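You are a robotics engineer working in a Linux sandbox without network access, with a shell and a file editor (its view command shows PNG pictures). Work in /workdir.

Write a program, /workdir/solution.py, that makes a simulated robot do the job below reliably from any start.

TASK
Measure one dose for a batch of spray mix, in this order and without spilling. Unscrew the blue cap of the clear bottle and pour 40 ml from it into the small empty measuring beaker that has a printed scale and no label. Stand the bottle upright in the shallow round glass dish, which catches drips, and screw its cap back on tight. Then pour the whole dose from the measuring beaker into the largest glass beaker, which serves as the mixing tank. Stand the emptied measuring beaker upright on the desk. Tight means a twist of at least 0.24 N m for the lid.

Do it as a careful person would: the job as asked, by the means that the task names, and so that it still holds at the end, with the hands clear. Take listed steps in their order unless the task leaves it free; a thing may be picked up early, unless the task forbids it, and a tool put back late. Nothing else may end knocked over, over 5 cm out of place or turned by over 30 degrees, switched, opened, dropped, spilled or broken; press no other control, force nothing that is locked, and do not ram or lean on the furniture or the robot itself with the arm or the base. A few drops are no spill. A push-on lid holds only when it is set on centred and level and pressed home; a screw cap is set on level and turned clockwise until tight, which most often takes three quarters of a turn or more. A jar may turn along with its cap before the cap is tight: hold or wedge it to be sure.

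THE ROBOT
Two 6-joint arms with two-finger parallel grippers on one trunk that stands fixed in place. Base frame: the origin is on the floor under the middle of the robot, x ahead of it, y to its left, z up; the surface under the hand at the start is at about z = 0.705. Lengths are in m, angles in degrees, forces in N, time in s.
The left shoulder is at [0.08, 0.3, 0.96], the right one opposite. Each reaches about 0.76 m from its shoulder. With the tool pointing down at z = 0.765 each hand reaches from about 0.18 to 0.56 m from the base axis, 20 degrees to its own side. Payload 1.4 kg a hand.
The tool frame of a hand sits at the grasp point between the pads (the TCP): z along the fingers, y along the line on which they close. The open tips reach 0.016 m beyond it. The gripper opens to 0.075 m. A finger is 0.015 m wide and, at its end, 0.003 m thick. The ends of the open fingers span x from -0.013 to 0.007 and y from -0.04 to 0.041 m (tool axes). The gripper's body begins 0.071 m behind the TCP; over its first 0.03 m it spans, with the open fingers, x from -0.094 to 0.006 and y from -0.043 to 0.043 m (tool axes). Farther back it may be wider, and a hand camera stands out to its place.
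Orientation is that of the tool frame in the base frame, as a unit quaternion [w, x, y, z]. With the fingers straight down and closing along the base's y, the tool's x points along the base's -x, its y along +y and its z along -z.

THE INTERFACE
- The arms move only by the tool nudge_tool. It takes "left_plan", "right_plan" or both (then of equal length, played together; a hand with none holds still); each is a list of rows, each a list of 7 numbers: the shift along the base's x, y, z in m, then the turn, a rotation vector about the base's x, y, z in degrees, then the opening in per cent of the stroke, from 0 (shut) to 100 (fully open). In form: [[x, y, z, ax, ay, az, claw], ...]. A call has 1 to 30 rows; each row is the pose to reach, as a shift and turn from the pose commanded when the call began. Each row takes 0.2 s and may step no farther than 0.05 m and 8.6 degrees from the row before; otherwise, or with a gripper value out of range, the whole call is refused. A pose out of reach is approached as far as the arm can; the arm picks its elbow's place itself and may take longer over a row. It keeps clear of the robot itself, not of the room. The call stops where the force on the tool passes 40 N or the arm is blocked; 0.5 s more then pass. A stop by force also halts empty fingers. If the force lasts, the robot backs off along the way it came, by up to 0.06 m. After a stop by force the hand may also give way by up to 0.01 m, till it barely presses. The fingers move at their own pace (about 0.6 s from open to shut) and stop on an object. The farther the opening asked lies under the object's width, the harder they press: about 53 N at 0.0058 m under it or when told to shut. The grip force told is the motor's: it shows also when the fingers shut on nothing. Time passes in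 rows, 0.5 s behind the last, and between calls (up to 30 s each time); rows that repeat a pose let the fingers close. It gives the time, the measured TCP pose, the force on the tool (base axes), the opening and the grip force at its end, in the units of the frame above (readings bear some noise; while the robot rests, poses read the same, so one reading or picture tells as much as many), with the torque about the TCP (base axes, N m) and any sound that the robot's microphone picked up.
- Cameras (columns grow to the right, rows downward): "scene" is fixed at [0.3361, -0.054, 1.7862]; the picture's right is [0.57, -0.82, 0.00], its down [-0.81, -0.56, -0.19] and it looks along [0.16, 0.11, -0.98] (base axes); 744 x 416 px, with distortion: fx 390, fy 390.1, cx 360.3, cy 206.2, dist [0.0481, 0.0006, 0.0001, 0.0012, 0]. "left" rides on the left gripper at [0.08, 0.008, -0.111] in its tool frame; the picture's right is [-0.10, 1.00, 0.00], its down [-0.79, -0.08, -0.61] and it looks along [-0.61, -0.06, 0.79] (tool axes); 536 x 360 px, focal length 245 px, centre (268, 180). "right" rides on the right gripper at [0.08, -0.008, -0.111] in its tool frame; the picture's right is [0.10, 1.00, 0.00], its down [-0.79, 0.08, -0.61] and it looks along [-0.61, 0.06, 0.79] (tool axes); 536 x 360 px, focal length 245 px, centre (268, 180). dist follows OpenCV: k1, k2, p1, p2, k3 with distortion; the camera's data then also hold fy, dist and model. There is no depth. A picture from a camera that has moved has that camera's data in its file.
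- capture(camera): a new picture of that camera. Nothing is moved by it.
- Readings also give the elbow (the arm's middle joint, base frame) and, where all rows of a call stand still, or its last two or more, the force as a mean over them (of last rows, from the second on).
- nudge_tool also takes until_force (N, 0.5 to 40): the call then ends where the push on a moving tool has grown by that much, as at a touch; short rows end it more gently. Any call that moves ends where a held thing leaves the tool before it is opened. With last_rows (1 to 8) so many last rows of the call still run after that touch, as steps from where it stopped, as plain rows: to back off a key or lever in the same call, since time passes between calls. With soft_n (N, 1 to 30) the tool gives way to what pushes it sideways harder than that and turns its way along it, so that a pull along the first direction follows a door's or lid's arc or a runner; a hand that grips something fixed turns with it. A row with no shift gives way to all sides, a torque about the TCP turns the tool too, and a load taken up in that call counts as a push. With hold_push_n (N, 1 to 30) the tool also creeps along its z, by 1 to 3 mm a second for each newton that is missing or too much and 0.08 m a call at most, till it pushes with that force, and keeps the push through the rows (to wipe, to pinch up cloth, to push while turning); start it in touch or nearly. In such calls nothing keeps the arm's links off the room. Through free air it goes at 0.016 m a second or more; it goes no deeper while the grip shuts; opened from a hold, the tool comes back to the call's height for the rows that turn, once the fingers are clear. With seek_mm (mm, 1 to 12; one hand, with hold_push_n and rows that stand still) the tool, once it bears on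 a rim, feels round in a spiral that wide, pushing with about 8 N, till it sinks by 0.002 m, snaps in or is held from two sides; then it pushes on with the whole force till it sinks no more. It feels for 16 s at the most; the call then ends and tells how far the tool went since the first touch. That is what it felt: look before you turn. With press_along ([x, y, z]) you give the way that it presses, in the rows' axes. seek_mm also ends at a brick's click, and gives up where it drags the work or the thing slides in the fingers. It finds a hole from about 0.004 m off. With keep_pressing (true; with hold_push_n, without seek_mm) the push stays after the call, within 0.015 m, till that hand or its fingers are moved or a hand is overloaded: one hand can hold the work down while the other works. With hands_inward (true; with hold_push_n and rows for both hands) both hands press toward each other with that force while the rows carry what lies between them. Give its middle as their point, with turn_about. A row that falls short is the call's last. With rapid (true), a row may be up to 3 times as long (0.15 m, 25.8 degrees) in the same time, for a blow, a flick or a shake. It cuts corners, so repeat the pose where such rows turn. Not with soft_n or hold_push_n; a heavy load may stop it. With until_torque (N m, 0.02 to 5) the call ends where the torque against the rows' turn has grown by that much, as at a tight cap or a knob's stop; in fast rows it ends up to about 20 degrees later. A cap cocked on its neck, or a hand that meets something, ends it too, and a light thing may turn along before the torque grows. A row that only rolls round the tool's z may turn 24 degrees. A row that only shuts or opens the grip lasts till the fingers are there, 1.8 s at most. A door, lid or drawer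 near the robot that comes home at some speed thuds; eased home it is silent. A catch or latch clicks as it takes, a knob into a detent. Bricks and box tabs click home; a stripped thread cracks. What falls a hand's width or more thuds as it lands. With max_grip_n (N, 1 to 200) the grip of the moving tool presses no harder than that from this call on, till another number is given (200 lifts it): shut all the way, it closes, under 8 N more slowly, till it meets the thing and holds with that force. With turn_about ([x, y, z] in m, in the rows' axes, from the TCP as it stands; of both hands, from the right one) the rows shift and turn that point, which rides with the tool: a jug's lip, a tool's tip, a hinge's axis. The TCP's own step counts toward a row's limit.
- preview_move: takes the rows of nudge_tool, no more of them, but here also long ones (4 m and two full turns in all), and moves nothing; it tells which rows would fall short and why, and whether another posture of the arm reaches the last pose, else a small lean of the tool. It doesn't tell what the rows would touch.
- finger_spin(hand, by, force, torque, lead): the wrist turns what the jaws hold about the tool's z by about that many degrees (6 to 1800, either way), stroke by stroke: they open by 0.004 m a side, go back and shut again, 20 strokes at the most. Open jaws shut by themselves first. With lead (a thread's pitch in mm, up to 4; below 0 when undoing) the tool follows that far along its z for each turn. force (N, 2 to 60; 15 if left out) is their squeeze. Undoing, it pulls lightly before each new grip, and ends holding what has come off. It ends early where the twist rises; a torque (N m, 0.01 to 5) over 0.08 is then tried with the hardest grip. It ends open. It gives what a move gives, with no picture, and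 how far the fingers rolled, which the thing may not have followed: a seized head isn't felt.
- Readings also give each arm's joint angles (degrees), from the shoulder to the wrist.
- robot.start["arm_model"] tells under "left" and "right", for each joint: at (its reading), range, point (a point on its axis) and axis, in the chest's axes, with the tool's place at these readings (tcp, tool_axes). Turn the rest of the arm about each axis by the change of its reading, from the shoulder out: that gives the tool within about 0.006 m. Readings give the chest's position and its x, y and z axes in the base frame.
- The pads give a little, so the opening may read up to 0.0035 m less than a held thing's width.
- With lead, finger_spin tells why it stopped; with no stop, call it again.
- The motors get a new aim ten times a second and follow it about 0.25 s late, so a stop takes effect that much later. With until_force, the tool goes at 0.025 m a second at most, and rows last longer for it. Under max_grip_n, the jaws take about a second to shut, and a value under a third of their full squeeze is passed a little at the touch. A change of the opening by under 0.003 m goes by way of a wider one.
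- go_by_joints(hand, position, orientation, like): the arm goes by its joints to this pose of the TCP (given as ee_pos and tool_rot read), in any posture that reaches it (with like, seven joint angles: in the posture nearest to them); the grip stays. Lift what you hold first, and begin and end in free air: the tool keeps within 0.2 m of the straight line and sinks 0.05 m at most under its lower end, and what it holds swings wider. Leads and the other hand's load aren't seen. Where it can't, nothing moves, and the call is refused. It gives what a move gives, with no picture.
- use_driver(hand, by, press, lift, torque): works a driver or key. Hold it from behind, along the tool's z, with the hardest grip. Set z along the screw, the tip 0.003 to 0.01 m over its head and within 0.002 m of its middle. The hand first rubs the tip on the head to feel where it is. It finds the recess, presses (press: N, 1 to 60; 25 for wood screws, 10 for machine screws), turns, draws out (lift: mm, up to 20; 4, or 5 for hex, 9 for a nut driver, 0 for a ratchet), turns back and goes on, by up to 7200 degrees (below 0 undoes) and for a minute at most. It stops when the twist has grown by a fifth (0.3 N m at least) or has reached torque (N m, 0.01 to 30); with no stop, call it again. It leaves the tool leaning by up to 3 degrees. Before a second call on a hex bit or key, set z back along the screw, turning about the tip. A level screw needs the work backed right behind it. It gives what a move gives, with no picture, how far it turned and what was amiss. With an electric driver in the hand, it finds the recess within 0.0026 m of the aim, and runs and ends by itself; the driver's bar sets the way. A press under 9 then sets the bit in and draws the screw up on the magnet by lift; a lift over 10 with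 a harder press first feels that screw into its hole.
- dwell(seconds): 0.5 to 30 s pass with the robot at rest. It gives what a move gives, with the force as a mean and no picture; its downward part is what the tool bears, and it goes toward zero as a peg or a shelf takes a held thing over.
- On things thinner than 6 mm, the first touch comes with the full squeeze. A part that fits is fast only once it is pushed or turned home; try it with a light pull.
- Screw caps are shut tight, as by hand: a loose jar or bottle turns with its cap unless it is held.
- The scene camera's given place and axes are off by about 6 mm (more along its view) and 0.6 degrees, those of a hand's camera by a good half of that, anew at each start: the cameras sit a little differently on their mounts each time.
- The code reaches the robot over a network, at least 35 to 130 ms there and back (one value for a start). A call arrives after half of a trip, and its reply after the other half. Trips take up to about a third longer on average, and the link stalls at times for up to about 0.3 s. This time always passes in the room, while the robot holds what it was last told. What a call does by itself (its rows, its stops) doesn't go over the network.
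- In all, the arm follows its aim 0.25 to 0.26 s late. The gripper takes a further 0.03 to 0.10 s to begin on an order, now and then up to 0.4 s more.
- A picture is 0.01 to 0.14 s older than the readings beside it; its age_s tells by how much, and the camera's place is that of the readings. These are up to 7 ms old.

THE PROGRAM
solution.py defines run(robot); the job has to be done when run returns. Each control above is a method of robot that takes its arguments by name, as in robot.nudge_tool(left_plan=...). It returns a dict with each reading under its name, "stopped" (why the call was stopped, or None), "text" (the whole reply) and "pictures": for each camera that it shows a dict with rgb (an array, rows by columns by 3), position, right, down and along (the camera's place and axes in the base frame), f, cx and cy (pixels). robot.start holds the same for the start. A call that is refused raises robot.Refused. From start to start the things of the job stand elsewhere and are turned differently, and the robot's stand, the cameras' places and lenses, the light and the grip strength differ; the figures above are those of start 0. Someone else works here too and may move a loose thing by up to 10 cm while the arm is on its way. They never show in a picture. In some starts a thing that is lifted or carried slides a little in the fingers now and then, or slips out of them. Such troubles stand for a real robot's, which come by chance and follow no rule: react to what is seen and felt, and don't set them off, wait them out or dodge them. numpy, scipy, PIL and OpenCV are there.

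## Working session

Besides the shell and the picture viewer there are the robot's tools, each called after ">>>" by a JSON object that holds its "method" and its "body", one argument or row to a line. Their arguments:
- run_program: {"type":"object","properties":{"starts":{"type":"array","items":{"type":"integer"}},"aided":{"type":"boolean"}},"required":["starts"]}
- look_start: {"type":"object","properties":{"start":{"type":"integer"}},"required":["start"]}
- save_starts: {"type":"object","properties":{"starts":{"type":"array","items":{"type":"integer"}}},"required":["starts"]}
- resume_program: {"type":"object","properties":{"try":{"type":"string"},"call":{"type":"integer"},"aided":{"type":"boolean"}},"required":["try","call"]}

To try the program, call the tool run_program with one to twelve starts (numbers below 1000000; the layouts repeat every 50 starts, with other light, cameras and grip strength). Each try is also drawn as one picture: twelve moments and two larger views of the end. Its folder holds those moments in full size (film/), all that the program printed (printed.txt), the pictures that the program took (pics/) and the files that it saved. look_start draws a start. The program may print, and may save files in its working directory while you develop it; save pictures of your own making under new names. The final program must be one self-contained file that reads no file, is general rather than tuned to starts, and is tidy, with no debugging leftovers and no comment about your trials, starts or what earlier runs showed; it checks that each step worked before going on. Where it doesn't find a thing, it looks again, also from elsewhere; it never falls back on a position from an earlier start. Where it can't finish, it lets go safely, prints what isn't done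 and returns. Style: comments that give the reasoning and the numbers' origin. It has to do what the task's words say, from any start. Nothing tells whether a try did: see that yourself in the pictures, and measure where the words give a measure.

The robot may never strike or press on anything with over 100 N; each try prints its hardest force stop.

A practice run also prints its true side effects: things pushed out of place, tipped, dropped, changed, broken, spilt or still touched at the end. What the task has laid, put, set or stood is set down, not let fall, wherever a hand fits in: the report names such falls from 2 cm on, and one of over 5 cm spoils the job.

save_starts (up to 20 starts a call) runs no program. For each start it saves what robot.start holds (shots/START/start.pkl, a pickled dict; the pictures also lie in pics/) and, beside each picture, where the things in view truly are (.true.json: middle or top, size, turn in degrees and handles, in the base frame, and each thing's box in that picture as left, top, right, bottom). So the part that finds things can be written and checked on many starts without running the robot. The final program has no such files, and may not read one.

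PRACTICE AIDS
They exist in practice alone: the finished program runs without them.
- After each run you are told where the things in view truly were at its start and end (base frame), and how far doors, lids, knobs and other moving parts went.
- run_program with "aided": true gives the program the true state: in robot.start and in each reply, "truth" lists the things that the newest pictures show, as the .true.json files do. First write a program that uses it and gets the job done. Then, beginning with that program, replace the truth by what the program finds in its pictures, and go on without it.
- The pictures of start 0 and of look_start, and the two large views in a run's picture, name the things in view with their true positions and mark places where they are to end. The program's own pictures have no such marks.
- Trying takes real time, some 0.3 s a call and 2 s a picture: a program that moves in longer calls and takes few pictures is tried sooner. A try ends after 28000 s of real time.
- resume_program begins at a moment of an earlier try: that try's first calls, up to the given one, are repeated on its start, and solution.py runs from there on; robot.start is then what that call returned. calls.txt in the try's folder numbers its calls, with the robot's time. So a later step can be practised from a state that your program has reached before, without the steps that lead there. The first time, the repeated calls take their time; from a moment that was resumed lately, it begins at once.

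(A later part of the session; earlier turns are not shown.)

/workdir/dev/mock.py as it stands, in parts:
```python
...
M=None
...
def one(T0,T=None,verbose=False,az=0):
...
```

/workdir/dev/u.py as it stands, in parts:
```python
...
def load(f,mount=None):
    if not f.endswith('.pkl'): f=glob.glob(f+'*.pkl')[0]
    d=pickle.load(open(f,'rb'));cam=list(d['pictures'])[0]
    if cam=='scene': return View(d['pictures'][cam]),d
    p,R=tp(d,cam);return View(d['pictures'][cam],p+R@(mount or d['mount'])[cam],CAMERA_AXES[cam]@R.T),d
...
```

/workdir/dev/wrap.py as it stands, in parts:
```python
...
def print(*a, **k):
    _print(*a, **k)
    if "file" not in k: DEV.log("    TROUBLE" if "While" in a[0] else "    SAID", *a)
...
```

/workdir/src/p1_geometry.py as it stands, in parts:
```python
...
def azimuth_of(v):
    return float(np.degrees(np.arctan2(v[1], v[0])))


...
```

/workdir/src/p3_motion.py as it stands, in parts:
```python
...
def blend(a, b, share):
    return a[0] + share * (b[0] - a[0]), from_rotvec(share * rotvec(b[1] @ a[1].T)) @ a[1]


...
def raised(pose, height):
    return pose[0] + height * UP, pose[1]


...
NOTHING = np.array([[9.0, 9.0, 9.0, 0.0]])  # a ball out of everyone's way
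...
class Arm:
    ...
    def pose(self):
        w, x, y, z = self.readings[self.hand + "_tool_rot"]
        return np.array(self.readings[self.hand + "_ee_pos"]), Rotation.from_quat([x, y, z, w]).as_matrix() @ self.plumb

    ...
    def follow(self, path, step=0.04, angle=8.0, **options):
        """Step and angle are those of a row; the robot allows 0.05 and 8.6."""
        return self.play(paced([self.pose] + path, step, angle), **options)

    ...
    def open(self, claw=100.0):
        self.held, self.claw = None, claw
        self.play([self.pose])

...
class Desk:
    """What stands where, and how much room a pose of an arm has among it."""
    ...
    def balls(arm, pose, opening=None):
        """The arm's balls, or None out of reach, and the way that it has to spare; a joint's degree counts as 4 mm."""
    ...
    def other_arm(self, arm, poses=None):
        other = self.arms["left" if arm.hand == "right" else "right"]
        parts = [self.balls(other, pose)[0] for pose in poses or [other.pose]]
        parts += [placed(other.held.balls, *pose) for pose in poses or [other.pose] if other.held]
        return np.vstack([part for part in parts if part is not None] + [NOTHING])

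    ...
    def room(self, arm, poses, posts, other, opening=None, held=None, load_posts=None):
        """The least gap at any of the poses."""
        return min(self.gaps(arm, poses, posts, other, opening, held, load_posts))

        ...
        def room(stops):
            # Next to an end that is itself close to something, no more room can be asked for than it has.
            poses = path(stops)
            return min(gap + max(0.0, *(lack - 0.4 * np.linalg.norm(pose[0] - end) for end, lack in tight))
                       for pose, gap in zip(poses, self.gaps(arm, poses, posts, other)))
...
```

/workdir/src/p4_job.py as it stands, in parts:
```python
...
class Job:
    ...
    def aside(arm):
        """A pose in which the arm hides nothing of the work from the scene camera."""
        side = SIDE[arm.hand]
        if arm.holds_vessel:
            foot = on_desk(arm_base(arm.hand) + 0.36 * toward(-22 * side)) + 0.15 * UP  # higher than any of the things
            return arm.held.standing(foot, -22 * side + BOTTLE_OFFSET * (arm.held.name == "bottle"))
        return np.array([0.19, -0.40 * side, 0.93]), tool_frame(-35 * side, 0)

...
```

```bash
cd /workdir; sed -n 258,285p src/p4_job.py; echo ......; sed -n 560,860p src/p4_job.py
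```

```text
    # ---------------------------------------------------------------------------------------- the bottle

    @staticmethod
    def bottle_headings(foot):
        return [(0.0002 * abs(offset - BOTTLE_OFFSET), bearing("right", foot) + offset) for offset in BOTTLE_OFFSETS]

    def bottle_grip(self, heading, height=BOTTLE_GRIP_HEIGHT):
        """The pads' middle is 3 mm short of the TCP."""
        return self.feet["bottle"] + height * UP + 0.003 * toward(heading), tool_frame(heading, BOTTLE_LEAN, True)

    def take_bottle(self):
        """The open fingers have 4 mm to spare on each side, so they come down over the neck, aimed thrice more."""
        right = self.right
        if right.held:
            return

        def plan():
            posts, other = self.desk.posts(ignore=["bottle"]), self.desk.other_arm(right)
            options = [(dislike + self.stale(self.bottle_grip(h, 0.2)), h)
                       for dislike, h in self.bottle_headings(self.feet["bottle"])]
            heading = roomiest(options, lambda h: self.desk.room(
                right, [self.bottle_grip(h, z) for z in (BOTTLE_GRIP_HEIGHT, 0.13, 0.2)], posts, other, STROKE))
            return None if heading is None else (self.bottle_grip(heading, 0.2), heading)
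        (_, heading), view, _ = self.approach(right, "bottle", plan, self.see_bottle)
        neck = self.feet["bottle"] + RING_HEIGHT * UP
        self.feet["bottle"] = right.set_plumb(Lines(view).bottle_axis(neck), neck) - RING_HEIGHT * UP
        self.grip_bottle(self.bottle_grip, heading, (0.135, 0.105, BOTTLE_GRIP_HEIGHT))
        self.check_bottle_in_hand(standing=True)
......
        self.slide_dish(spot, heading)
        self.straighten_bottle()
        pressed = 0.0
        if left.held:
            pressed = self.seat_cap()
            self.capped, self.screwed = True, 0.0
        else:
            self.reach_for_cap(first + CAP_STROKE)
        self.screw_tight(first + CAP_STROKE, pressed)
        if self.screwed < 200:  # the thread is longer than that
            self.regrip_cap(first)
            self.unscrew(first)
            raise Trouble("the cap jammed on the neck and was taken off again")
        left.open()
        self.withdraw(left, "bottle")

    # ------------------------------------------------------------------------------------------ the dish

    def stand_in_dish(self):
        """Finds the dish with the camera of the hand that carries the bottle, and lowers the bottle into it."""
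        right, desk = self.right, self.desk
        if self.in_dish:
            return
        self.take_bottle()

        def plan():
            dish, posts = on_desk(self.feet["dish"]), desk.posts(ignore=["dish"])
            heading = roomiest(self.bottle_headings(dish), lambda h: desk.room(
                right, [right.held.standing(dish + z * UP, h) for z in (DISH_FLOOR, CARRY_HEIGHT)], posts, NOTHING))
            if heading is None:
                return None
            # From here the camera has the dish in view beside the bottle.
            posts, other = desk.posts(), desk.other_arm(right)
            options = [(0.0002 * abs(abs(side) - 60) + 0.05 * (z - 0.05) + 0.15 * (0.17 - distance),
                        right.held.standing(dish - distance * toward(heading + side) + z * UP, heading))
                       for side in (-75, -60, -45, 45, 60, 75) for distance in (0.17, 0.14, 0.11) for z in (0.05, 0.1)]
            pose = roomiest([(dislike + self.stale(pose), pose) for dislike, pose in options],
                            lambda pose: desk.room(right, [pose], posts, other))
            return None if pose is None else (pose, heading)
        self.raise_load(right)
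        (_, heading), _, _ = self.approach(right, "dish", plan, lambda view: self.see_glass(view, "dish"))
        self.check_bottle_in_hand()
        for _ in range(2):
            # The bottle has 9 mm to spare on each side; the dish shows through it as long as it hangs above.
            above = right.held.standing(self.feet["dish"] + 0.03 * UP, heading)
            desk.travel(right, above)
            right.settle(above, 0.003, 2)
            seen = self.see_glass(right.look(), "dish", 0.02)
            if seen is None:
                raise Trouble("the dish is not under the bottle")
            self.feet["dish"] = seen[0]
            if apart(seen[0], right.held_point()) < 0.008:
                break
        inward = -0.002 * toward(bearing("right", self.feet["dish"]))  # the hand drifts outward as it sinks
        right.settle(right.held.standing(self.feet["dish"] + inward + 0.025 * UP, heading), 0.002, 2)
        self.put_down(right, self.feet["dish"][2] + DISH_FLOOR)
        # Its rounded heel may have caught on the rim. Stirred under 2 N more, it slips in.
        p, R = right.pose
        right.play([(p + 0.007 * (toward(azimuth) * (azimuth < 720) - UP), R) for azimuth in range(0, 721, 60)])
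        self.in_dish, self.dish_home = True, self.dish_home or (right.held_point(), right.heading)

    def slide_dish(self, spot, heading):
        """Slides the bottle, which takes its dish along and turns it. It bears on the desk only lightly."""
        right = self.right
        start, level = (right.held_point(), right.heading), right.pose[0][2]
        count = int(np.ceil(max(apart(spot, start[0]) / 0.05, abs(heading - start[1]) / 15, 1)))
        stops = self.slide_stops(start, (spot, heading), count)
        for stop in stops + stops[-1:]:
            p, R = right.held.standing(*stop)
            level = min(level, right.pose[0][2])  # a hand that rises would lift the bottle over the rim
            right.follow([(np.r_[p[:2], level - 0.001], R)], 0.01, 4.0)
            self.feet["dish"] = self.feet["bottle"] = right.held_point()

    def return_dish(self):
        """Slides bottle and dish back as they came."""
        self.desk.travel(self.left, self.aside(self.left))
        self.stand_in_dish()
        self.take_bottle()
        self.straighten_bottle()
        self.slide_dish(*self.dish_home)
        self.leave_dish(self.station[0], self.dish_home[0])

    def leave_dish(self, start, home):
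        """Lets go of the bottle, and sees from above that it and the dish have come home together."""
        right = self.right
        self.let_go(right)
        self.desk.travel(right, self.aside(right))
        view = self.scene()
        self.find_from_above(view, "bottle", home)
        # From above the dish shows only while it is empty; it would have been left along the way that it was slid.
        longest = apart(home, start) + 0.22
        empty = [foot for foot in self.sightings(view, "dish") if apart(foot, home) + apart(foot, start) < longest]
        if empty:
            self.in_dish, self.feet["dish"] = False, empty[0]
            raise Trouble("the bottle has left its dish")
        self.feet["dish"] = self.feet["bottle"]
        if apart(self.feet["bottle"], home) > 0.04:
            raise Trouble("the bottle is not where the dish belongs")

    # ------------------------------------------------------------------------------------------ the dose

    def plan_pour(self):
        """Where the left camera sees both the neck and the liquid, how the right hand tips the bottle, and the room."""
        left, right, desk = self.left, self.right, self.desk
        foot = on_desk(self.feet["beaker"])
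        rim, posts, beside = foot + Gauge.RIM_HEIGHT * UP, desk.posts(), desk.posts(ignore=["beaker"])
        wanted = np.vstack([circle(rim, UP, 0.032, 6), circle(foot, UP, 0.028, 6), rim + 0.055 * UP])
        # From 35 degrees above, the desk is the liquid's background; from close by, a millilitre is most of a pixel.
        views = []
        for azimuth, elevation, distance, sidelong, lean in itertools.product(
                range(0, 181, 15), (36, 29, 44), (0.17, 0.2, 0.24), (-45, -30, 0, 30, 45), (25, 40, 55)):
            camera = foot + 0.025 * UP + distance * turn(toward(azimuth - 90), elevation) @ toward(azimuth)
            R = tool_frame(azimuth + 180 + sidelong, lean)
            pose = camera - R @ left.camera, R
            if in_plain_view("left", *pose, wanted):
                sight = np.vstack([camera + np.linspace(0.1, 0.8, 6)[:, None] * (end - camera) for end in (foot, rim)])
                behind = np.c_[foot - np.outer([0.04, 0.08], toward(azimuth)), [0.025, 0.025]]
                dislike = 0.0004 * abs(elevation - 36) + 0.1 * (distance - 0.17) + self.stale(pose)
                dislike += 0.005 * (gap_to_posts(behind, beside) < 0)
                views.append((dislike, azimuth, pose, np.c_[sight, np.full(12, 0.015)]))
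        plans = {}

        def room(way):
            azimuth, heading = way
            poses = [bottle_tipped(right.held, rim, heading, azimuth, tilt) for tilt in (98, 85, 70, 50, 25, 0)]
            gap = desk.room(right, poses, posts, NOTHING, load_posts=beside)
            if gap < 0.004:
                return gap
            sweep, pouring = desk.other_arm(left, poses), desk.balls(right, poses[1])[0]

            def view_room(view):
                return min(desk.room(left, [view[0]], posts, sweep), gap_to_posts(view[1], beside) + 0.02,
                           gap_to_balls(view[1], pouring) + 0.02)
            # The ring is fitted best from within 65 degrees of its axis, and not behind the left hand's fingers.
            p, R = poses[2]
            ring = circle(p + R @ (right.held.foot + RING_HEIGHT * right.held.axis), R @ right.held.axis, 0.012, 4)
            options = [(dislike + 0.0001 * abs(azimuth - 45 - at) + 0.01 * (not in_plain_view("left", *pose, ring)),
                        (pose, sight)) for dislike, at, pose, sight in views if abs(azimuth - at) < 70]
            view = roomiest(options, view_room)
            if view is None:
                return -1.0
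            plans[way] = view[0], heading, azimuth, min(gap, view_room(view))
            return plans[way][-1]
        ahead = bearing("right", foot)
        # The right hand's camera dips beyond the lip; the more sideways the bottle is tipped, the nearer it stays.
        ways = [(0.00015 * (abs(offset - 100) + abs(between - 35)), (ahead + offset, ahead + offset - between))
                for offset in range(55, 146, 15) for between in (35, 20, 50, 58, 65, 73)]
        return plans.get(roomiest(ways, room, enough=0.025))

    def pour_dose(self):
        """The left hand, cap in its fingers, holds its camera on the beaker while the right hand pours."""
        left, right = self.left, self.right
        self.take_bottle()
        if right.held_point()[1] > self.feet["beaker"][1]:  # from the left hand's side it would have to pass that hand
            self.raise_load(right)
            for arm in (left, right):
                self.desk.travel(arm, self.aside(arm))
        self.glance("tank")  # the left hand is to stay low beside it, and it may have been moved
        seen = []

        def see(view):
            """At long reach the camera's reading leans by degrees; turned back by them, the beaker's place is true."""
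            found = self.see_glass(view, "beaker")
            if found is None:
                return None
            seen[:] = found[0] + Gauge.RIM_HEIGHT * UP, found[1]
            if len(self.blind) < 2 and Gauge(view, *seen).faintness > 0.32:  # it may read better from elsewhere
                return None
            return on_desk(view.position + swing(seen[1], UP) @ (seen[0] - view.position)), UP
        (_, heading, azimuth, _), view, _ = self.approach(left, "beaker", self.plan_pour, see)
        pour = Pour(left, right, heading, azimuth, self.feet["beaker"] + Gauge.RIM_HEIGHT * UP, seen, self.dose)
        self.raise_load(right)
        self.desk.travel(right, pour.pose(0))
        self.check_bottle_in_hand()
        try:
            pour.meter()
        except Trouble:
            self.blind.append(view.position)
            raise
        finally:
            self.dose = pour.volume
            if right.held:
                pour.tip_to(0)
        print(f"The measuring beaker holds {self.dose:.1f} ml.")

    # ------------------------------------------------------------------------------------------ the tank

    @staticmethod
    def beaker_tipped(held, rim, heading, azimuth, tilt):
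        """The lip is as low as the beaker's own wall allows, and so far in that it is still over the tank if the
        beaker slides through the fingers till its flare stops it, which is 22 mm."""
        wall = min(0.072 * np.cos(np.radians(tilt)), 0.040 / np.tan(np.radians(max(tilt, 1))))
        lip = rim + (0.024 + max(0.0, wall)) * UP - 0.008 * toward(azimuth)
        return held.pouring(lip, heading, azimuth, tilt, 0.072, 0.025)

    def plan_emptying(self, arm, held):
        """A pose that shows the tank, the heading and the azimuth to tip toward, and the room that this has."""
        desk, foot = self.desk, on_desk(self.feet["tank"])
        rim, posts, other = foot + TANK_HEIGHT * UP, desk.posts(ignore=["beaker"]), desk.other_arm(arm)
        beside = desk.posts(ignore=["beaker", "tank"])

        def room(way):
            poses = [self.beaker_tipped(held, rim, *way, tilt) for tilt in (120, 105, 85, 60, 30, 0)]
            return desk.room(arm, poses, posts, other, WIDTHS["beaker"], held, beside)
        # Tipped partly forward, the beaker pours clear of the lower finger.
        ahead = bearing(arm.hand, foot)
        ways = [(0.00002 * abs(offset) + 0.0001 * abs(abs(between) - 35), (ahead + offset, ahead + offset + between))
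                for offset in range(-90, 91, 15) for between in (-35, 35, -20, 20, -50, 50)]
        way = roomiest(ways, room, enough=0.02)
        if way is None:
            return None
        # The camera looks level. Tipped by 28 degrees, far from spilling, it has the tank below and beside the beaker.
        wanted, options = np.vstack([circle(rim, UP, 0.05, 8), foot]), []
        for turned, sidelong, distance, elevation in itertools.product(
                range(-75, 76, 15), (-31, 31), (0.25, 0.22, 0.28), (30, 36, 24)):
            heading = way[0] + turned
            R = turn(toward(heading + 90), 28) @ held.standing(foot, heading)[1]
            camera = rim - distance * turn(toward(heading + sidelong + 90), elevation) @ toward(heading + sidelong)
            pose = camera - R @ arm.camera, R
            if in_plain_view(arm.hand, *pose, wanted):
                dislike = 0.00008 * abs(turned) + 0.1 * abs(distance - 0.25) + 0.0004 * abs(elevation - 30)
                options.append((dislike + self.stale(pose), pose))
        pose = roomiest(options, lambda pose: desk.room(arm, [pose], posts, other, WIDTHS["beaker"], held))
        return None if pose is None else (pose, *way, room(way))

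    def beaker_grip(self, heading, back=0.0, up=0.0):
        return (self.feet["beaker"] + (BEAKER_GRIP_HEIGHT + up) * UP + (0.003 - back) * toward(heading),
                tool_frame(heading, BEAKER_LEAN))

    def plan_beaker_grip(self, arm):
        """A pose that shows the measuring beaker, the heading to grip it with, and the room that this has."""
        posts, other = self.desk.posts(ignore=["beaker"]), self.desk.other_arm(arm)
        ahead = bearing(arm.hand, self.feet["beaker"])

        def room(heading):
            poses = [self.beaker_grip(heading, *by) for by in ((0, 0), (0.015, 0.03), (0.06, 0.06))]
            return self.desk.room(arm, poses, posts, other, STROKE)
        heading = roomiest([(0.00005 * abs(h - ahead) + self.stale(self.beaker_grip(h, 0.06, 0.06)), h)
                            for h in ahead + np.arange(-90, 91, 10)], room)
        return None if heading is None else (self.beaker_grip(heading, 0.06, 0.06), heading, room(heading))

    def beaker_room(self, arm):
        grip = self.plan_beaker_grip(arm)
        emptying = grip and self.plan_emptying(arm, Held("beaker", self.beaker_grip(grip[1]), self.feet["beaker"]))
        return min(grip[-1], emptying[-1] + 0.005) if emptying else -1.0

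    def choose_beaker_arm(self):
        """The tank stands on the left hand's side, but it may stand so close that only the right one gets by it."""
        arm = roomiest([(0.0, self.left), (0.005, self.right)], self.beaker_room, enough=0.016)
        if arm is None:
            raise Trouble("neither hand has room to take the measuring beaker and empty it")
        return arm

    def take_beaker(self):
        """Looks at the measuring beaker from 6 cm and again from 3 cm above its grip, and shuts the hand on it."""
        if self.beaker_arm.held:
            return
        self.clear_view()
        self.glance("tank", "beaker")  # one picture has the gap between them right
        from_above = self.feet["beaker"]
        arm = self.beaker_arm = self.choose_beaker_arm()
        (_, heading, _), _, axis = self.approach(
            arm, "beaker", lambda: self.plan_beaker_grip(arm), lambda view: self.see_glass(view, "beaker"))
        self.feet["beaker"] = arm.set_plumb(axis, self.feet["beaker"] + Gauge.RIM_HEIGHT * UP) - Gauge.RIM_HEIGHT * UP
        arm.settle(self.beaker_grip(heading, 0.015, 0.03), 0.003, 2, 0.015)
        seen = self.see_glass(arm.look(), "beaker", 0.015)
        if seen is None or np.linalg.norm(seen[0] - self.feet["beaker"]) > 0.016:
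            raise Trouble(f"the measuring beaker is not before the {arm.hand} hand")
        self.feet["beaker"] = seen[0]
        if apart(seen[0], from_above) < 0.03:  # by so much the cameras disagree, and about the tank as well
            self.feet["tank"] = self.feet["tank"] + flat(seen[0] - from_above)
        arm.settle(self.beaker_grip(heading), 0.002, 3, 0.012)
        arm.shut_on("beaker", self.feet["beaker"], max_grip_n=30)  # thin glass
        self.beaker_home = self.feet["beaker"], arm.heading, arm.plumb

    def empty_beaker(self):
        """Finds the tank past the held beaker, checks it once more from over its rim, and tips the dose in."""
        self.take_beaker()
        arm = self.beaker_arm
        self.raise_load(arm)

        def see(view, radius=SHOVE):
            beaker = view.behind(arm.held_point(0.036), arm.pose[1] @ arm.held.axis, 0.029, 0.039)
            return self.see_glass(view, "tank", radius, beaker)
        (_, heading, azimuth, _), _, axis = self.approach(arm, "tank", lambda: self.plan_emptying(arm, arm.held), see)
        self.feet["tank"] = arm.set_plumb(axis, self.feet["tank"] + TANK_HEIGHT * UP) - TANK_HEIGHT * UP

        def tipped(*tilts):
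            rim = self.feet["tank"] + TANK_HEIGHT * UP
            return [self.beaker_tipped(arm.held, rim, heading, azimuth, tilt) for tilt in tilts]
        above = raised(*tipped(20), 0.015)
        self.desk.travel(arm, above)
        arm.settle(above, 0.004, 2)
        seen = see(arm.look(), 0.02)
        if seen is None:
            raise Trouble("the tank is not under the measuring beaker")
        self.feet["tank"] = seen[0]
        arm.follow(tipped(30, 40, 45), 0.02, 7.0)
        arm.settle(*tipped(45), 0.004, 2)
        # 40 ml reach the lip at about 65 degrees and are out by 95; the rest drains the last drops.
        arm.follow(tipped(*range(50, 96, 5)), 0.02, 3.5)
```

```bash
cd /workdir; sed -n 860,1092p src/p4_job.py; cat dev/k1.py; cat dev/mock.py
```

```text
        arm.follow(tipped(*range(50, 96, 5)), 0.02, 3.5)
        arm.follow(tipped(*range(100, 121, 5)), 0.02, 6.0)
        arm.wait(2.0)
        self.dose = 0.0
        arm.follow(tipped(*range(110, -1, -10)), 0.03, 8.0)

    def stand_beaker(self):
        """Stands the beaker where it was taken from, and sees that it stands there and is empty."""
        arm = self.beaker_arm
        home, heading, plumb = self.beaker_home
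        if arm.held:
            arm.use_plumb(plumb)
            self.carry(arm, home, heading)
            self.put_down(arm, home[2])
            self.let_go(arm)
        arm.settle(self.beaker_grip(heading, 0.06, 0.06), 0.01, 1)
        view = arm.look()
        seen = self.see_glass(view, "beaker", 0.03)
        self.desk.travel(arm, self.aside(arm))
        if seen is None:
            self.find_from_above(self.scene(), "beaker", self.feet["beaker"])
        elif (Gauge(view, seen[0] + Gauge.RIM_HEIGHT * UP, seen[1]).volume() or 0.0) > 8:
            self.empty_beaker()
            raise Trouble("the measuring beaker was not empty")

    # ----------------------------------------------------------------------------------- things far away

    @contextlib.contextmanager
    def supposing(self, holding=False, **feet):
        """Lets plans be tried with things standing elsewhere and, if asked, with the bottle in the right hand."""
        real, held = dict(self.feet), self.right.held
        self.feet.update(feet)
        self.right.held = Held("bottle", self.bottle_grip(0.0), self.feet["bottle"]) if holding else None
        try:
            yield
        finally:
            self.feet.update(real)
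            self.right.held = held

    def room_for_work(self, beaker):
        """The least room of pouring, emptying and capping, were the measuring beaker to stand there.

        The hands are always close to each other at the cap, so that room is counted generously.
        """
        dish = drawn_in(self.feet["dish"])
        with self.supposing(holding=True, beaker=beaker, dish=dish):
            pour = self.plan_pour()
            station = pour and self.find_station(dish, bearing("right", dish) + BOTTLE_OFFSET, True)
        if station is None:
            return -1.0
        with self.supposing(beaker=beaker, bottle=self.feet["dish"]):
            return min(pour[-1], station[-1] + 0.012, max(map(self.beaker_room, (self.left, self.right))))

    def fetch_beaker(self):
        """Moves the measuring beaker if it stands where some later step has no room, and there is a better spot."""
        if self.beaker_arm.held:
            self.stand_beaker()
            self.glance("tank", "beaker")
        here = self.feet["beaker"]
        if self.room_for_work(here) > 0:
            return
        tank = self.feet["tank"]
        options = [(0.01 * apart(spot, here) + 0.15 * max(0.0, 0.17 - apart(spot, tank)), spot)
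                   for spot in self.desk.free_spots() if all(apart(spot, arm_base(hand)) < 0.6 for hand in SIDE)]
        spot = roomiest(options, self.room_for_work, enough=0.02)
        if spot is None:
            return
        self.take_beaker()
        arm, spot = self.beaker_arm, spot + flat(self.feet["tank"] - tank)  # as that hand has it
        with self.supposing(beaker=spot):
            grip = self.plan_beaker_grip(arm)
        if grip is None:
            raise Trouble(f"the {arm.hand} hand has no room to stand the measuring beaker nearer")
        self.beaker_home = spot, grip[1], arm.plumb
        self.stand_beaker()
        self.glance("tank", "beaker")
        if self.room_for_work(self.feet["beaker"]) < 0:
            raise Trouble("the measuring beaker still leaves no room")

    def fetch_dish(self):
        """The shut fingers, flat side down, bear lightly on the floor of a far dish and draw it in."""
        right, desk = self.right, self.desk
        if not beyond_reach(self.feet["dish"]):
            return
        self.look_again(right, "dish", self.feet["dish"])
        start, end = self.feet["dish"], drawn_in(self.feet["dish"])
        self.dish_origin = start if self.dish_origin is None else self.dish_origin
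        way = np.linspace(start, end, 6)
        posts, other = desk.posts(ignore=["dish"]), desk.other_arm(right)

        def poses(roll):
            R = tool_frame(bearing("right", start), 50) @ turn(UP, roll)
            return [(foot + DISH_FLOOR * UP - 0.016 * R[:, 2], R) for foot in way]  # the tips lie beyond the TCP
        roll = roomiest([(0.0, 90), (0.0, -90)], lambda roll: desk.room(right, poses(roll), posts, other, 0.0))
        if roll is None or gap_to_posts(np.c_[way, np.full(6, STACKS["dish"][0][0])], posts) < 0.004:
            raise Trouble("the dish has no clear way in")
        first, *_, last = poses(roll)
        desk.travel(right, raised(first, 0.07))
        right.open(0.0)
        try:
            right.settle(raised(first, 0.03), 0.003, 2)
            right.lower_to_touch(first[0][2])
            # 12 mm more keep the tips down with a few N, even as the arm sags less nearer in.
            p, R = raised(right.pose, -0.012)
            right.follow([(p, R), (p + last[0] - first[0], R)], 0.008)
        finally:
            right.lift(0.07)
        right.open()
        self.feet["dish"] = end
        self.clear_view()
        self.feet["dish"] = (self.sightings(self.scene(), "dish", (start + end) / 2) + [end])[0]
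        if beyond_reach(self.feet["dish"]):
            raise Trouble("the dish did not come all the way in")

    def long_grip(self, heading, height=BOTTLE_GRIP_HEIGHT):
        """The fingers come in on a flat slope, which keeps the camera under the cap's top."""
        back = 2 * (height - BOTTLE_GRIP_HEIGHT)
        return self.feet["bottle"] + height * UP + (0.003 - back) * toward(heading), tool_frame(heading, LONG_LEAN)

    def take_far_bottle(self):
        right = self.right
        if right.held:
            return

        def plan():
            posts, other = self.desk.posts(ignore=["bottle"]), self.desk.other_arm(right)
            ahead = bearing("right", self.feet["bottle"])
            options = [(0.0004 * abs(h - ahead) + self.stale(self.long_grip(h, 0.11)), h)
                       for h in ahead + np.arange(-30, 31, 10)]
            heading = roomiest(options, lambda h: self.desk.room(
                right, [self.long_grip(h, z) for z in (BOTTLE_GRIP_HEIGHT, 0.09, 0.11)], posts, other, STROKE))
            return None if heading is None else (self.long_grip(heading, 0.11), heading)
        right.use_plumb(np.eye(3))
        (_, heading), _, _ = self.approach(right, "bottle", plan, self.see_bottle)
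        self.grip_bottle(self.long_grip, heading, (0.095, 0.083))  # any nearer, the gripper hides the cap

    def fetch_bottle(self):
        if self.right.held or beyond_reach(self.feet["bottle"]):
            self.take_far_bottle()
            self.raise_load(self.right)
            self.set_aside(self.right)

    def push_dish_home(self):
        """A dish that was drawn in is pushed back by the bottle in it, as far as the scene camera says it lacks."""
        if self.dish_origin is None:
            return
        if self.right.held:
            self.let_go(self.right)
        self.look_again(self.right, "bottle", self.feet["bottle"])
        start = self.feet["bottle"]
        self.take_far_bottle()
        self.slide_dish(self.right.held_point() + flat(self.dish_origin - start), self.right.heading)
        self.leave_dish(start, self.dish_origin)

    # ------------------------------------------------------------------------------------------- trouble

    def draw_back(self):
        """Brings the hands back to where a step can begin anew."""
        for arm in (self.left, self.right):
            if arm.held and arm.held.name == "cap" and self.capped:
                arm.held = None
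            elif arm.held and arm.held.name == "cap" and apart(arm.pose[0], self.feet["bottle"]) < 0.06:
                arm.lift(0.04)
            tip = np.r_[arm.pose[0], 0.0][None]
            gap, name = min([(1.0, "")] + [(gap_to_posts(tip, self.desk.stack(name)), name) for name in self.feet])
            if self.lost and self.lost.arm is arm:  # what it lost may stand anywhere under it
                gap, name = 0.0, self.lost.name
            if not arm.held:
                arm.open()
                if gap < 0.06:
                    self.withdraw(arm, name)
        if self.lost:
            self.look_again(self.lost.arm, self.lost.name, self.feet[self.lost.name])
            self.lost = None

    def set_aside(self, arm):
        """Stands what a hand holds on the nearest free spot of the desk, unless it stands already, and lets go."""
        desk, here = self.desk, arm.held_point()
        if here[2] > DESK + 0.02:
            posts, other, offset = desk.posts(), desk.other_arm(arm), BOTTLE_OFFSET * (arm.held.name == "bottle")
            options = [(0.05 * apart(at, here), (at, bearing(arm.hand, at) + offset)) for at in desk.free_spots()]
            place = roomiest(options, lambda at: desk.room(arm, [arm.held.standing(*at)], posts, other, STROKE),
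                             least=0.0)
            if place is None:
                raise Trouble(f"there is no free spot for the {arm.held.name}")
            self.carry(arm, *place)
            self.put_down(arm)
        self.let_go(arm)

    def works(self, name, step):
        try:
            step()
            return True
        except (Trouble, self.robot.Refused) as trouble:
            print(f"While trying to {name}: {trouble}")
            if isinstance(trouble, Slipped) and trouble.name != "cap":
                self.lost, self.feet[trouble.name] = trouble, on_desk(trouble.near)
            return False

    def attempt(self, name, step):
        """Tries a step up to five times, but anew only once both hands are clear; tells whether it was done."""
        for _ in range(5):
            if self.works(name, step):
                return True
            if not any(self.works("draw back", self.draw_back) for _ in range(3)):
                break
        return False

    def give_up(self):
        """Leaves nothing hanging in a hand."""
        for arm in (self.right, self.left):
            self.attempt(f"free the {arm.hand} hand", lambda: arm.held and self.set_aside(arm))


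def run(robot):
    job = Job(robot)
    steps = [("find the things", job.survey),
             ("get the measuring beaker within reach", job.fetch_beaker),
             ("get the dish within reach", job.fetch_dish),
             ("get the bottle within reach", job.fetch_bottle),
             ("unscrew the cap", job.uncap),
             ("pour 40 ml into the measuring beaker", job.pour_dose),
             ("stand the bottle in the dish", job.stand_in_dish),
             ("screw the cap on tight", job.recap),
             ("slide the dish back to its place", job.return_dish),
             ("push a far dish back to its place", job.push_dish_home),
             ("pour the dose into the tank", job.empty_beaker),
             ("stand the measuring beaker on the desk", job.stand_beaker)]
    while steps and job.attempt(*steps[0]):
        steps.pop(0)
    if steps:
        job.give_up()
    print("Not done: " + "; ".join(name for name, _ in steps) + "." if steps else "The job is done.")
import sys,re;a=sys.argv[1:];sys.argv=['x']
from mock import *
import mock
S=pickle.load(open('seen.pk','rb'));by={}
for s,o in S.items(): by[s%50 if s%50!=44 else s]=(s,o)
for k in sorted(by)[int(a[0])::2]:
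    s,(T,az,fr)=by[k];txt,info=one(T,az=az)
    r=[round(1000*l[1]) for l in LOG if l[0]=='route' and l[1] is not None and l[1]<.015]
    print(s,txt,re.sub(r'c\d+ p\d+ ','',info),r or '','FETCH' if any('fetch' in l[0] or 'far' in l[0] for l in LOG) else '',flush=True)
"""Kinematic mock: checks planning and flow for all layouts, with perfect vision."""
import sys,pickle,time,traceback
import numpy as np
for _f in ('p1_geometry','p2_vision','p3_motion','p3b_dose','p4_job'): exec(compile(open('/workdir/src/%s.py'%_f).read(),_f,'exec'))
N=dict(beaker="one hundred millilitre beaker", dish="petri dish", tank="large beaker",bottle="working methanol bottle")
LAY=pickle.load(open('/workdir/dev/lay.pk','rb'))
class Mock:
    class Refused(Exception): pass
    def __init__(s,T):
        s.T={k:v.copy() for k,v in T.items()};s.t=0;s.calls=0;s.pics=0;s.minspare=99;s.vol=0;s.low={}
        s.cmd={h:(np.array([.4,-.3*sd,.885]),tool_frame(0,0)) for h,sd in SIDE.items()};s.at=dict(s.cmd);s.op={h:.075 for h in SIDE};s.hold={h:None for h in SIDE}
        s.twist=0;s.capfree=False;s.start=s.reply();s.start['pictures']={h:None for h in SIDE}
    def reply(s,stopped=None):
        r=dict(stopped=stopped,time=s.t,text='')
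        for h in SIDE:
            x,y,z,w=Rotation.from_matrix(s.at[h][1]).as_quat();r[h+'_ee_pos']=list(s.at[h][0]);r[h+'_tool_rot']=[w,x,y,z];r[h+'_opening']=s.op[h]
        return r
    def capture(s,camera): s.pics+=1;return {'pictures':{camera:None}}
    def ring(s):
        if s.hold['right']: p,R=s.at['right'];return p+R@(s.hold['right'][1]+RING_HEIGHT*s.hold['right'][2])
        return s.T['bottle']+RING_HEIGHT*UP
    def nudge_tool(s,**kw):
        s.calls+=1;stop=None
        for h in SIDE:
            rows=kw.get(h+'_plan')
            if not rows: continue
            assert len(rows)<=30;p0,R0=prev=s.cmd[h]
            for r in rows:
                pose=(p0+r[:3],from_rotvec(r[3:6])@R0)
                assert strides(prev,pose,.05,8.6)<=1,('row too long',r)
                q=joints_for(h,*pose);sp=-99 if q is None else np.min([q-JOINT_LOW,JOINT_HIGH-q]);s.minspare=min(s.minspare,sp)
                if h=='left' and s.hold[h] and s.hold[h][0]=='cap' and not s.capfree:
                    s.twist+=rotvec(pose[1]@prev[1].T)[2]
                    if s.twist<0 and 'until_torque' in kw: s.twist=0;stop='torque';pose=prev;break
                prev=pose;s.t+=.2
            s.cmd[h]=prev;p,R=prev;p=p.copy()
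            if h=='left' and s.capfree and s.job.in_dish and (s.ring()+CAP_LOOSE*UP-p-R@s.hold[h][1])[2]>0: p=p+(s.ring()+CAP_LOOSE*UP-p-R@s.hold[h][1]);s.cmd[h]=(p,R);s.capfree=False
            elif s.hold[h] and s.hold[h][0]=='cap' and s.twist>290 and rows[-1][2]>.02: s.capfree=True
            if s.hold[h] and s.hold[h][0]!='cap':
                f=p+R@s.hold[h][1];fl=DESK+(.004 if apart(f,s.T['dish'])<.012 or s.job.in_dish and s.hold[h][0]=='bottle' else 0);p[2]+=max(0,fl-f[2]);s.T[s.hold[h][0]]=p+R@s.hold[h][1]
                if s.job.in_dish and s.hold[h][0]=='bottle': s.T['dish']=on_desk(f)
            if c0:=(rows[-1][6]==0 and not s.hold[h] and abs(R[2,1])>.5):
                p[2]=max(p[2],DESK+.014)
                if len(rows)>12 and p[2]<DESK+.02: s.T['dish']=s.T['dish']+flat(p-s.at[h][0])
                s.at[h]=(p,R);s.op[h]=0;continue
            s.at[h]=(p,R);c=rows[-1][6]
            if c>0: s.hold[h]=None;s.op[h]=.075*c/100
            elif not s.hold[h]:
                s.t+=.8
                n='bottle' if h=='right' and apart(p,s.T['bottle'])<.02 else 'cap' if apart(p,s.T['bottle'])<.02 else 'beaker'
                s.op[h]=WIDTHS[n]-.002;s.hold[h]=(n,(s.T.get(n,s.ring()+CAP_LOOSE*UP)-p)@R,UP@R)
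            if h=='right' and s.hold[h] and s.hold[h][0]=='bottle': D=max(1e-6,8*(angle_between(R@s.hold[h][2],UP)-86.5)-s.vol);s.vol+=D-(D**-.5+.12)**-2
        s.t+=.5
        return s.reply(stop)
M=None
class FV:
    def __init__(s,pic,position=None,axes=None): s.position=position
    def behind(s,*a): return False
class FL:
    def __init__(s,v,h=None): pass
    def bottle_axis(s,*a): return UP
    def find(s,name,near,r): name=name.split()[0]; return (.6 if apart(near,M.T[name])<r+.01 else 0),M.T[name].copy(),UP
    def refine(s,name,f,a): return (.6 if apart(f,M.T[name])<.01 else 0),M.T[name].copy(),UP
class FG(Gauge):
    faintness=0.1
    def __init__(s,v,rim,axis): s.rim,s.axis=rim,axis
    def volume(s): return M.vol if M.vol>8 and not (M.job.beaker_home and M.job.in_dish) else None
View,Lines,Gauge=FV,FL,FG
camera_place=lambda h,p: CAMERA_PLACE[h]
fit_cap=lambda v,near,r: M.ring()+CAP_TIGHT*UP
fit_ring=lambda v,near,r,axis=UP,cap=None: (M.ring(),axis)
cap_from_side=lambda v,near,r,ax=UP: M.at['left'][0]+M.at['left'][1]@M.hold['left'][1] if M.hold['left'] else M.ring()+CAP_LOOSE*UP
def survey(self):
    for arm in (self.left,self.right): arm.follow([self.aside(arm)])
    self.feet.update({k:v.copy() for k,v in M.T0.items()});d=self.desk;d.axes=turn(UP,getattr(M,'az',0)).T[:2]
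    inward,leftward=d.axes@np.transpose(list(self.feet.values()));b=M.T0['beaker']@d.axes[0]
    d.back=max(b+.15,inward.max()+.075);d.wall=min(Desk.WALL_Y,leftward.min()-.28);d.front=b-.15
Job.survey=survey
def ffa(self,view,name,near=None): self.feet[name]=M.T[name].copy()
Job.find_from_above=ffa;Job.sightings=lambda s,v,name,near=None: [] if near is None else [M.T[name].copy()]
_init=Job.__init__
def init(self,r): _init(self,r);r.job=self
Job.__init__=init
_roomiest=roomiest;LOG=[]
def roomiest(options,room,**kw):
    t=time.time();o=_roomiest(options,room,**kw);who=sys._getframe(1).f_code.co_qualname.replace('Job.','').replace('.<locals>','').replace('Desk.','')
    LOG.append((who,None if o is None else room(o),time.time()-t,o));return o
def one(T0,T=None,verbose=False,az=0):
    global M
    M=Mock(T or T0);M.T0=T0;M.az=az;LOG.clear();import io,contextlib;out=io.StringIO();t=time.time()
    with contextlib.redirect_stdout(out):
        try: run(M)
        except Exception: print(traceback.format_exc()[-700:])
    worst={}
    for w,r,dt,o in LOG:
        if r is not None and not w.endswith('.room'): worst[w]=min(worst.get(w,1),r)
    st=M.job.station
    txt=out.getvalue().replace('The job is done.','').replace('The measuring beaker holds ','').replace('\n',' ')
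    dv=[o for w,r,dt,o in LOG if w=='stand_in_dish.plan' and o is not None and not np.isscalar(o)]
    if dv: txt+=' dv%.2f'%apart(dv[0][0],T0['dish'])
    if M.job.beaker_arm.hand=='right': txt+=' RIGHT'
    return txt,'t%.0f c%d p%d cpu%.0f spare%.0f'%(M.t,M.calls,M.pics,time.time()-t,M.minspare)+(' W(%.2f,%.2f) drag%.2f'%(*st[0][:2],apart(st[0],T0['dish'])) if st else '')+' '+' '.join('%s:%.0f'%(w,r*1000) for w,r in worst.items() if r<.02)
def layout(s): return {k:on_desk(LAY[s][n]['centre']) for k,n in N.items()}
if __name__=='__main__':
    for s in map(int,sys.argv[1:]) if sys.argv[1:] else range(20): print(s,*one(layout(s)),flush=True)
```

```bash
cd /workdir/dev; cat j6.py; cat > k2.py <<'E'
import sys,re;a=sys.argv[1:];sys.argv=['x']
from mock import *
import mock
S=pickle.load(open('seen.pk','rb'))
for s in map(int,a):
    T,az,fr=S[s];print(s,{k:np.round(v[:2],3) for k,v in T.items()},az,fr)
    txt,info=one(T,az=az)
    print(txt,info)
    print([(l[0],None if l[1] is None else round(l[1]*1000)) for l in LOG if not l[0].endswith('.room') and 'room_for' not in l[0]][-70:])
    print({k:np.round(v[:2],3) for k,v in mock.M.T.items()})
E
time python k2.py 44 94
```

```text
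import sys;a=sys.argv[1:];sys.argv=['x']
from mock import *
import mock
P=lambda *a: np.array([*a,DESK])
T44=dict(bottle=P(.671,-.349),beaker=P(.615,-.12),dish=P(.753,-.179),tank=P(.406,-.01))
print(*one(T44,az=45));print({k:v.round(3) for k,v in mock.M.T.items()})
big=[i for i,l in enumerate(LOG) if l[0]=='fetch_beaker']
for w,r,dt,o in LOG[big[0] if big else 0:]:
    if not w.endswith('.room'): print(w,r and round(r*1000),'%.1fs'%dt,end=' | ')
44 {'bottle': array([ 0.674, -0.35 ]), 'dish': array([ 0.759, -0.183]), 'tank': array([ 0.412, -0.017]), 'beaker': array([ 0.621, -0.124])} 45 0.20177669529663705
While trying to pour 40 ml into the measuring beaker: the right hand has no clear way While trying to pour 40 ml into the measuring beaker: the right hand has no clear way While trying to pour 40 ml into the measuring beaker: the right hand has no clear way While trying to pour 40 ml into the measuring beaker: the right hand has no clear way While trying to pour 40 ml into the measuring beaker: the right hand has no clear way While trying to free the left hand: the left hand met nothing on its way down Not done: pour 40 ml into the measuring beaker; stand the bottle in the dish; screw the cap on tight; slide the dish back to its place; push a far dish back to its place; pour the dose into the tank; stand the measuring beaker on the desk.  RIGHT t188 c147 p36 cpu49 spare10 W(0.52,-0.04) drag0.28 plan_pour:4 find_station:9 plan_beaker_grip:10 plan_emptying:18 fetch_beaker:15 withdraw:-6 fetch_dish:11 set_aside:15
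[('find_station', 9), ('plan_beaker_grip', 35), ('plan_emptying', 18), ('plan_emptying', 61), ('plan_beaker_grip', 35), ('plan_emptying', 18), ('plan_emptying', 62), ('fetch_beaker', 15), ('plan_beaker_grip', None), ('plan_beaker_grip', 35), ('plan_emptying', 18), ('plan_emptying', 62), ('plan_beaker_grip', 35), ('plan_emptying', 18), ('plan_emptying', 62), ('choose_beaker_arm', 23), ('plan_beaker_grip', 35), ('route', 37), ('plan_beaker_grip', 35), ('route', 33), ('withdraw', 41), ('withdraw', 42), ('route', 37), ('plan_pour', 15), ('find_station', 9), ('plan_beaker_grip', 35), ('plan_emptying', 18), ('plan_emptying', 73), ('plan_beaker_grip', 35), ('plan_emptying', 18), ('plan_emptying', 62), ('fetch_dish', 11), ('route', 22), ('route', 30), ('take_far_bottle.plan', 32), ('route', 35), ('set_aside', 32), ('route', 35), ('withdraw', 57), ('withdraw', 55), ('take_bottle.plan', 36), ('route', 34), ('find_station', 9), ('route', 25), ('route', 30), ('plan_pour', 15), ('route', 30), ('route', None), ('plan_pour', 15), ('route', 30), ('route', None), ('plan_pour', 15), ('route', 30), ('route', None), ('plan_pour', 15), ('route', 30), ('route', None), ('plan_pour', 15), ('route', 30), ('route', None), ('set_aside', 39), ('route', 25), ('withdraw', 43), ('withdraw', 61), ('set_aside', 15), ('route', 34), ('withdraw', 59), ('withdraw', 55), ('withdraw', -6), ('withdraw', 1)]
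{'bottle': array([ 0.48, -0.12]), 'dish': array([ 0.598, -0.21 ]), 'tank': array([ 0.412, -0.017]), 'beaker': array([0.26, 0.2 ])}
94 {'bottle': array([ 0.678, -0.329]), 'dish': array([ 0.763, -0.163]), 'tank': array([0.413, 0.005]), 'beaker': array([ 0.622, -0.105])} 45 0.21677669529663707
39.9 ml.   dv0.34 t405 c267 p78 cpu40 spare5 W(0.52,-0.02) drag0.28 plan_pour:4 find_station:10 plan_beaker_grip:8 plan_emptying:18 fetch_beaker:13 route:11 fetch_dish:7
[('plan_beaker_grip', 35), ('plan_emptying', 18), ('plan_emptying', 73), ('choose_beaker_arm', 23), ('plan_beaker_grip', 35), ('route', 35), ('plan_beaker_grip', 35), ('route', 30), ('withdraw', 44), ('withdraw', 48), ('route', 41), ('plan_pour', 13), ('find_station', 11), ('plan_beaker_grip', 26), ('plan_emptying', 18), ('plan_emptying', 73), ('plan_beaker_grip', 35), ('plan_emptying', 18), ('plan_emptying', 73), ('fetch_dish', 7), ('route', 21), ('route', 30), ('take_far_bottle.plan', 32), ('route', 37), ('set_aside', 32), ('route', 35), ('withdraw', 57), ('withdraw', 52), ('take_bottle.plan', 30), ('route', 34), ('find_station', 11), ('route', 26), ('route', 28), ('plan_pour', 11), ('route', 30), ('route', 11), ('stand_in_dish.plan', 32), ('stand_in_dish.plan', 92), ('route', 15), ('route', 30), ('find_station', 10), ('route', 30), ('withdraw', 30), ('withdraw', 41), ('route', 42), ('withdraw', 35), ('withdraw', 32), ('route', 36), ('take_far_bottle.plan', 36), ('route', 27), ('withdraw', 33), ('withdraw', 29), ('route', 32), ('plan_beaker_grip', 26), ('plan_emptying', 18), ('plan_emptying', 73), ('plan_beaker_grip', 26), ('plan_emptying', 18), ('plan_emptying', 73), ('choose_beaker_arm', 23), ('plan_beaker_grip', 26), ('route', 30), ('plan_emptying', 18), ('plan_emptying', 40), ('route', 23), ('route', 35), ('route',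 39), ('withdraw', 37), ('withdraw', 53), ('route', 36)]
{'bottle': array([ 0.763, -0.163]), 'dish': array([ 0.763, -0.163]), 'tank': array([0.413, 0.005]), 'beaker': array([0.24, 0.2 ])}
real	1m30.029s
user	1m28.361s
sys	0m0.118s
```

```bash
cd /workdir/dev; cat > k3.py <<'E'
import sys,re;a=sys.argv[1:];sys.argv=['x']
from mock import *
import mock
S=pickle.load(open('seen.pk','rb'))
T,az,fr=S[44]
_route=Desk.route
def route(self,arm,goal):
    try: return _route(self,arm,goal)
    except Trouble:
        job=mock.M.job
        print('FAIL',arm.hand,np.round(arm.pose[0],3),round(arm.heading),'->',np.round(goal[0],3),round(azimuth_of(goal[1][:,2])),file=sys.stderr)
        print('left',np.round(job.left.pose[0],3),round(job.left.heading),file=sys.stderr)
        posts,other=self.posts(),self.other_arm(arm)
        for up in (0,.04,.08,.13,.18):
            top=max(arm.pose[0][2],goal[0][2])+up-.04
            a_,b_=[raised(e,max(0,top-e[0][2])) for e in (arm.pose,goal)]
            ps=[blend(a_,b_,s) for s in np.linspace(0,1,12)]
            print(up,[round(1000*self.room(arm,[p],posts,other)) for p in ps],[round(1000*self.room(arm,[p],posts,NOTHING)) for p in ps],[round(1000*self.balls(arm,p)[1]) for p in ps],file=sys.stderr)
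        pickle.dump((arm.pose,goal,job.left.pose,dict(self.feet)),open('/tmp/rt.pk','wb'))
        for nm in ('aside',):
            try:
                p=_route(self,arm,job.aside(arm));print('to aside ok',LOG[-1][1],file=sys.stderr)
                arm.follow(p);_route(self,arm,goal);print('aside to goal ok',LOG[-1][1],file=sys.stderr)
            except Trouble as e: print(e,file=sys.stderr)
        sys.exit()
Desk.route=route
print(one(T,az=az))
E
time python k3.py
```

```text
FAIL right [ 0.52  -0.037  0.804] 97 -> [0.343 0.207 0.809] 125
left [0.276 0.33  0.804] -15
0 [21, 2, -16, -26, -39, -40, -37, -35, -18, -6, 10, 15] [21, 2, -16, -26, -39, -40, -37, -35, -18, -6, 10, 15] [32, 34, 36, 37, 37, 36, 35, 33, 29, 26, 21, 15]
0.04 [21, 2, -16, -26, -37, -37, -35, -35, -18, -6, 10, 15] [21, 2, -16, -26, -37, -37, -35, -35, -18, -6, 10, 15] [32, 34, 36, 37, 37, 36, 35, 33, 29, 26, 21, 15]
0.08 [23, 7, -2, -7, 1, -13, -15, -15, -15, 5, 21, 15] [23, 7, -2, -7, 1, -13, -15, -15, -15, 5, 21, 15] [32, 34, 36, 37, 37, 36, 35, 33, 30, 26, 21, 15]
0.13 [30, 16, 7, 5, 8, 15, 31, 30, 27, 23, 19, 13] [30, 16, 7, 5, 8, 15, 31, 30, 27, 23, 19, 13] [30, 32, 33, 34, 34, 34, 32, 30, 27, 23, 19, 13]
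0.18 [24, 26, 28, 29, 29, 28, 27, 25, 22, 18, 13, 8] [24, 26, 28, 29, 29, 28, 27, 25, 22, 18, 13, 8] [24, 26, 28, 29, 29, 28, 27, 25, 22, 18, 13, 8]
to aside ok 0.02893194512246685
aside to goal ok 0.011345036498031938

real	0m48.174s
user	0m47.251s
sys	0m0.094s
```

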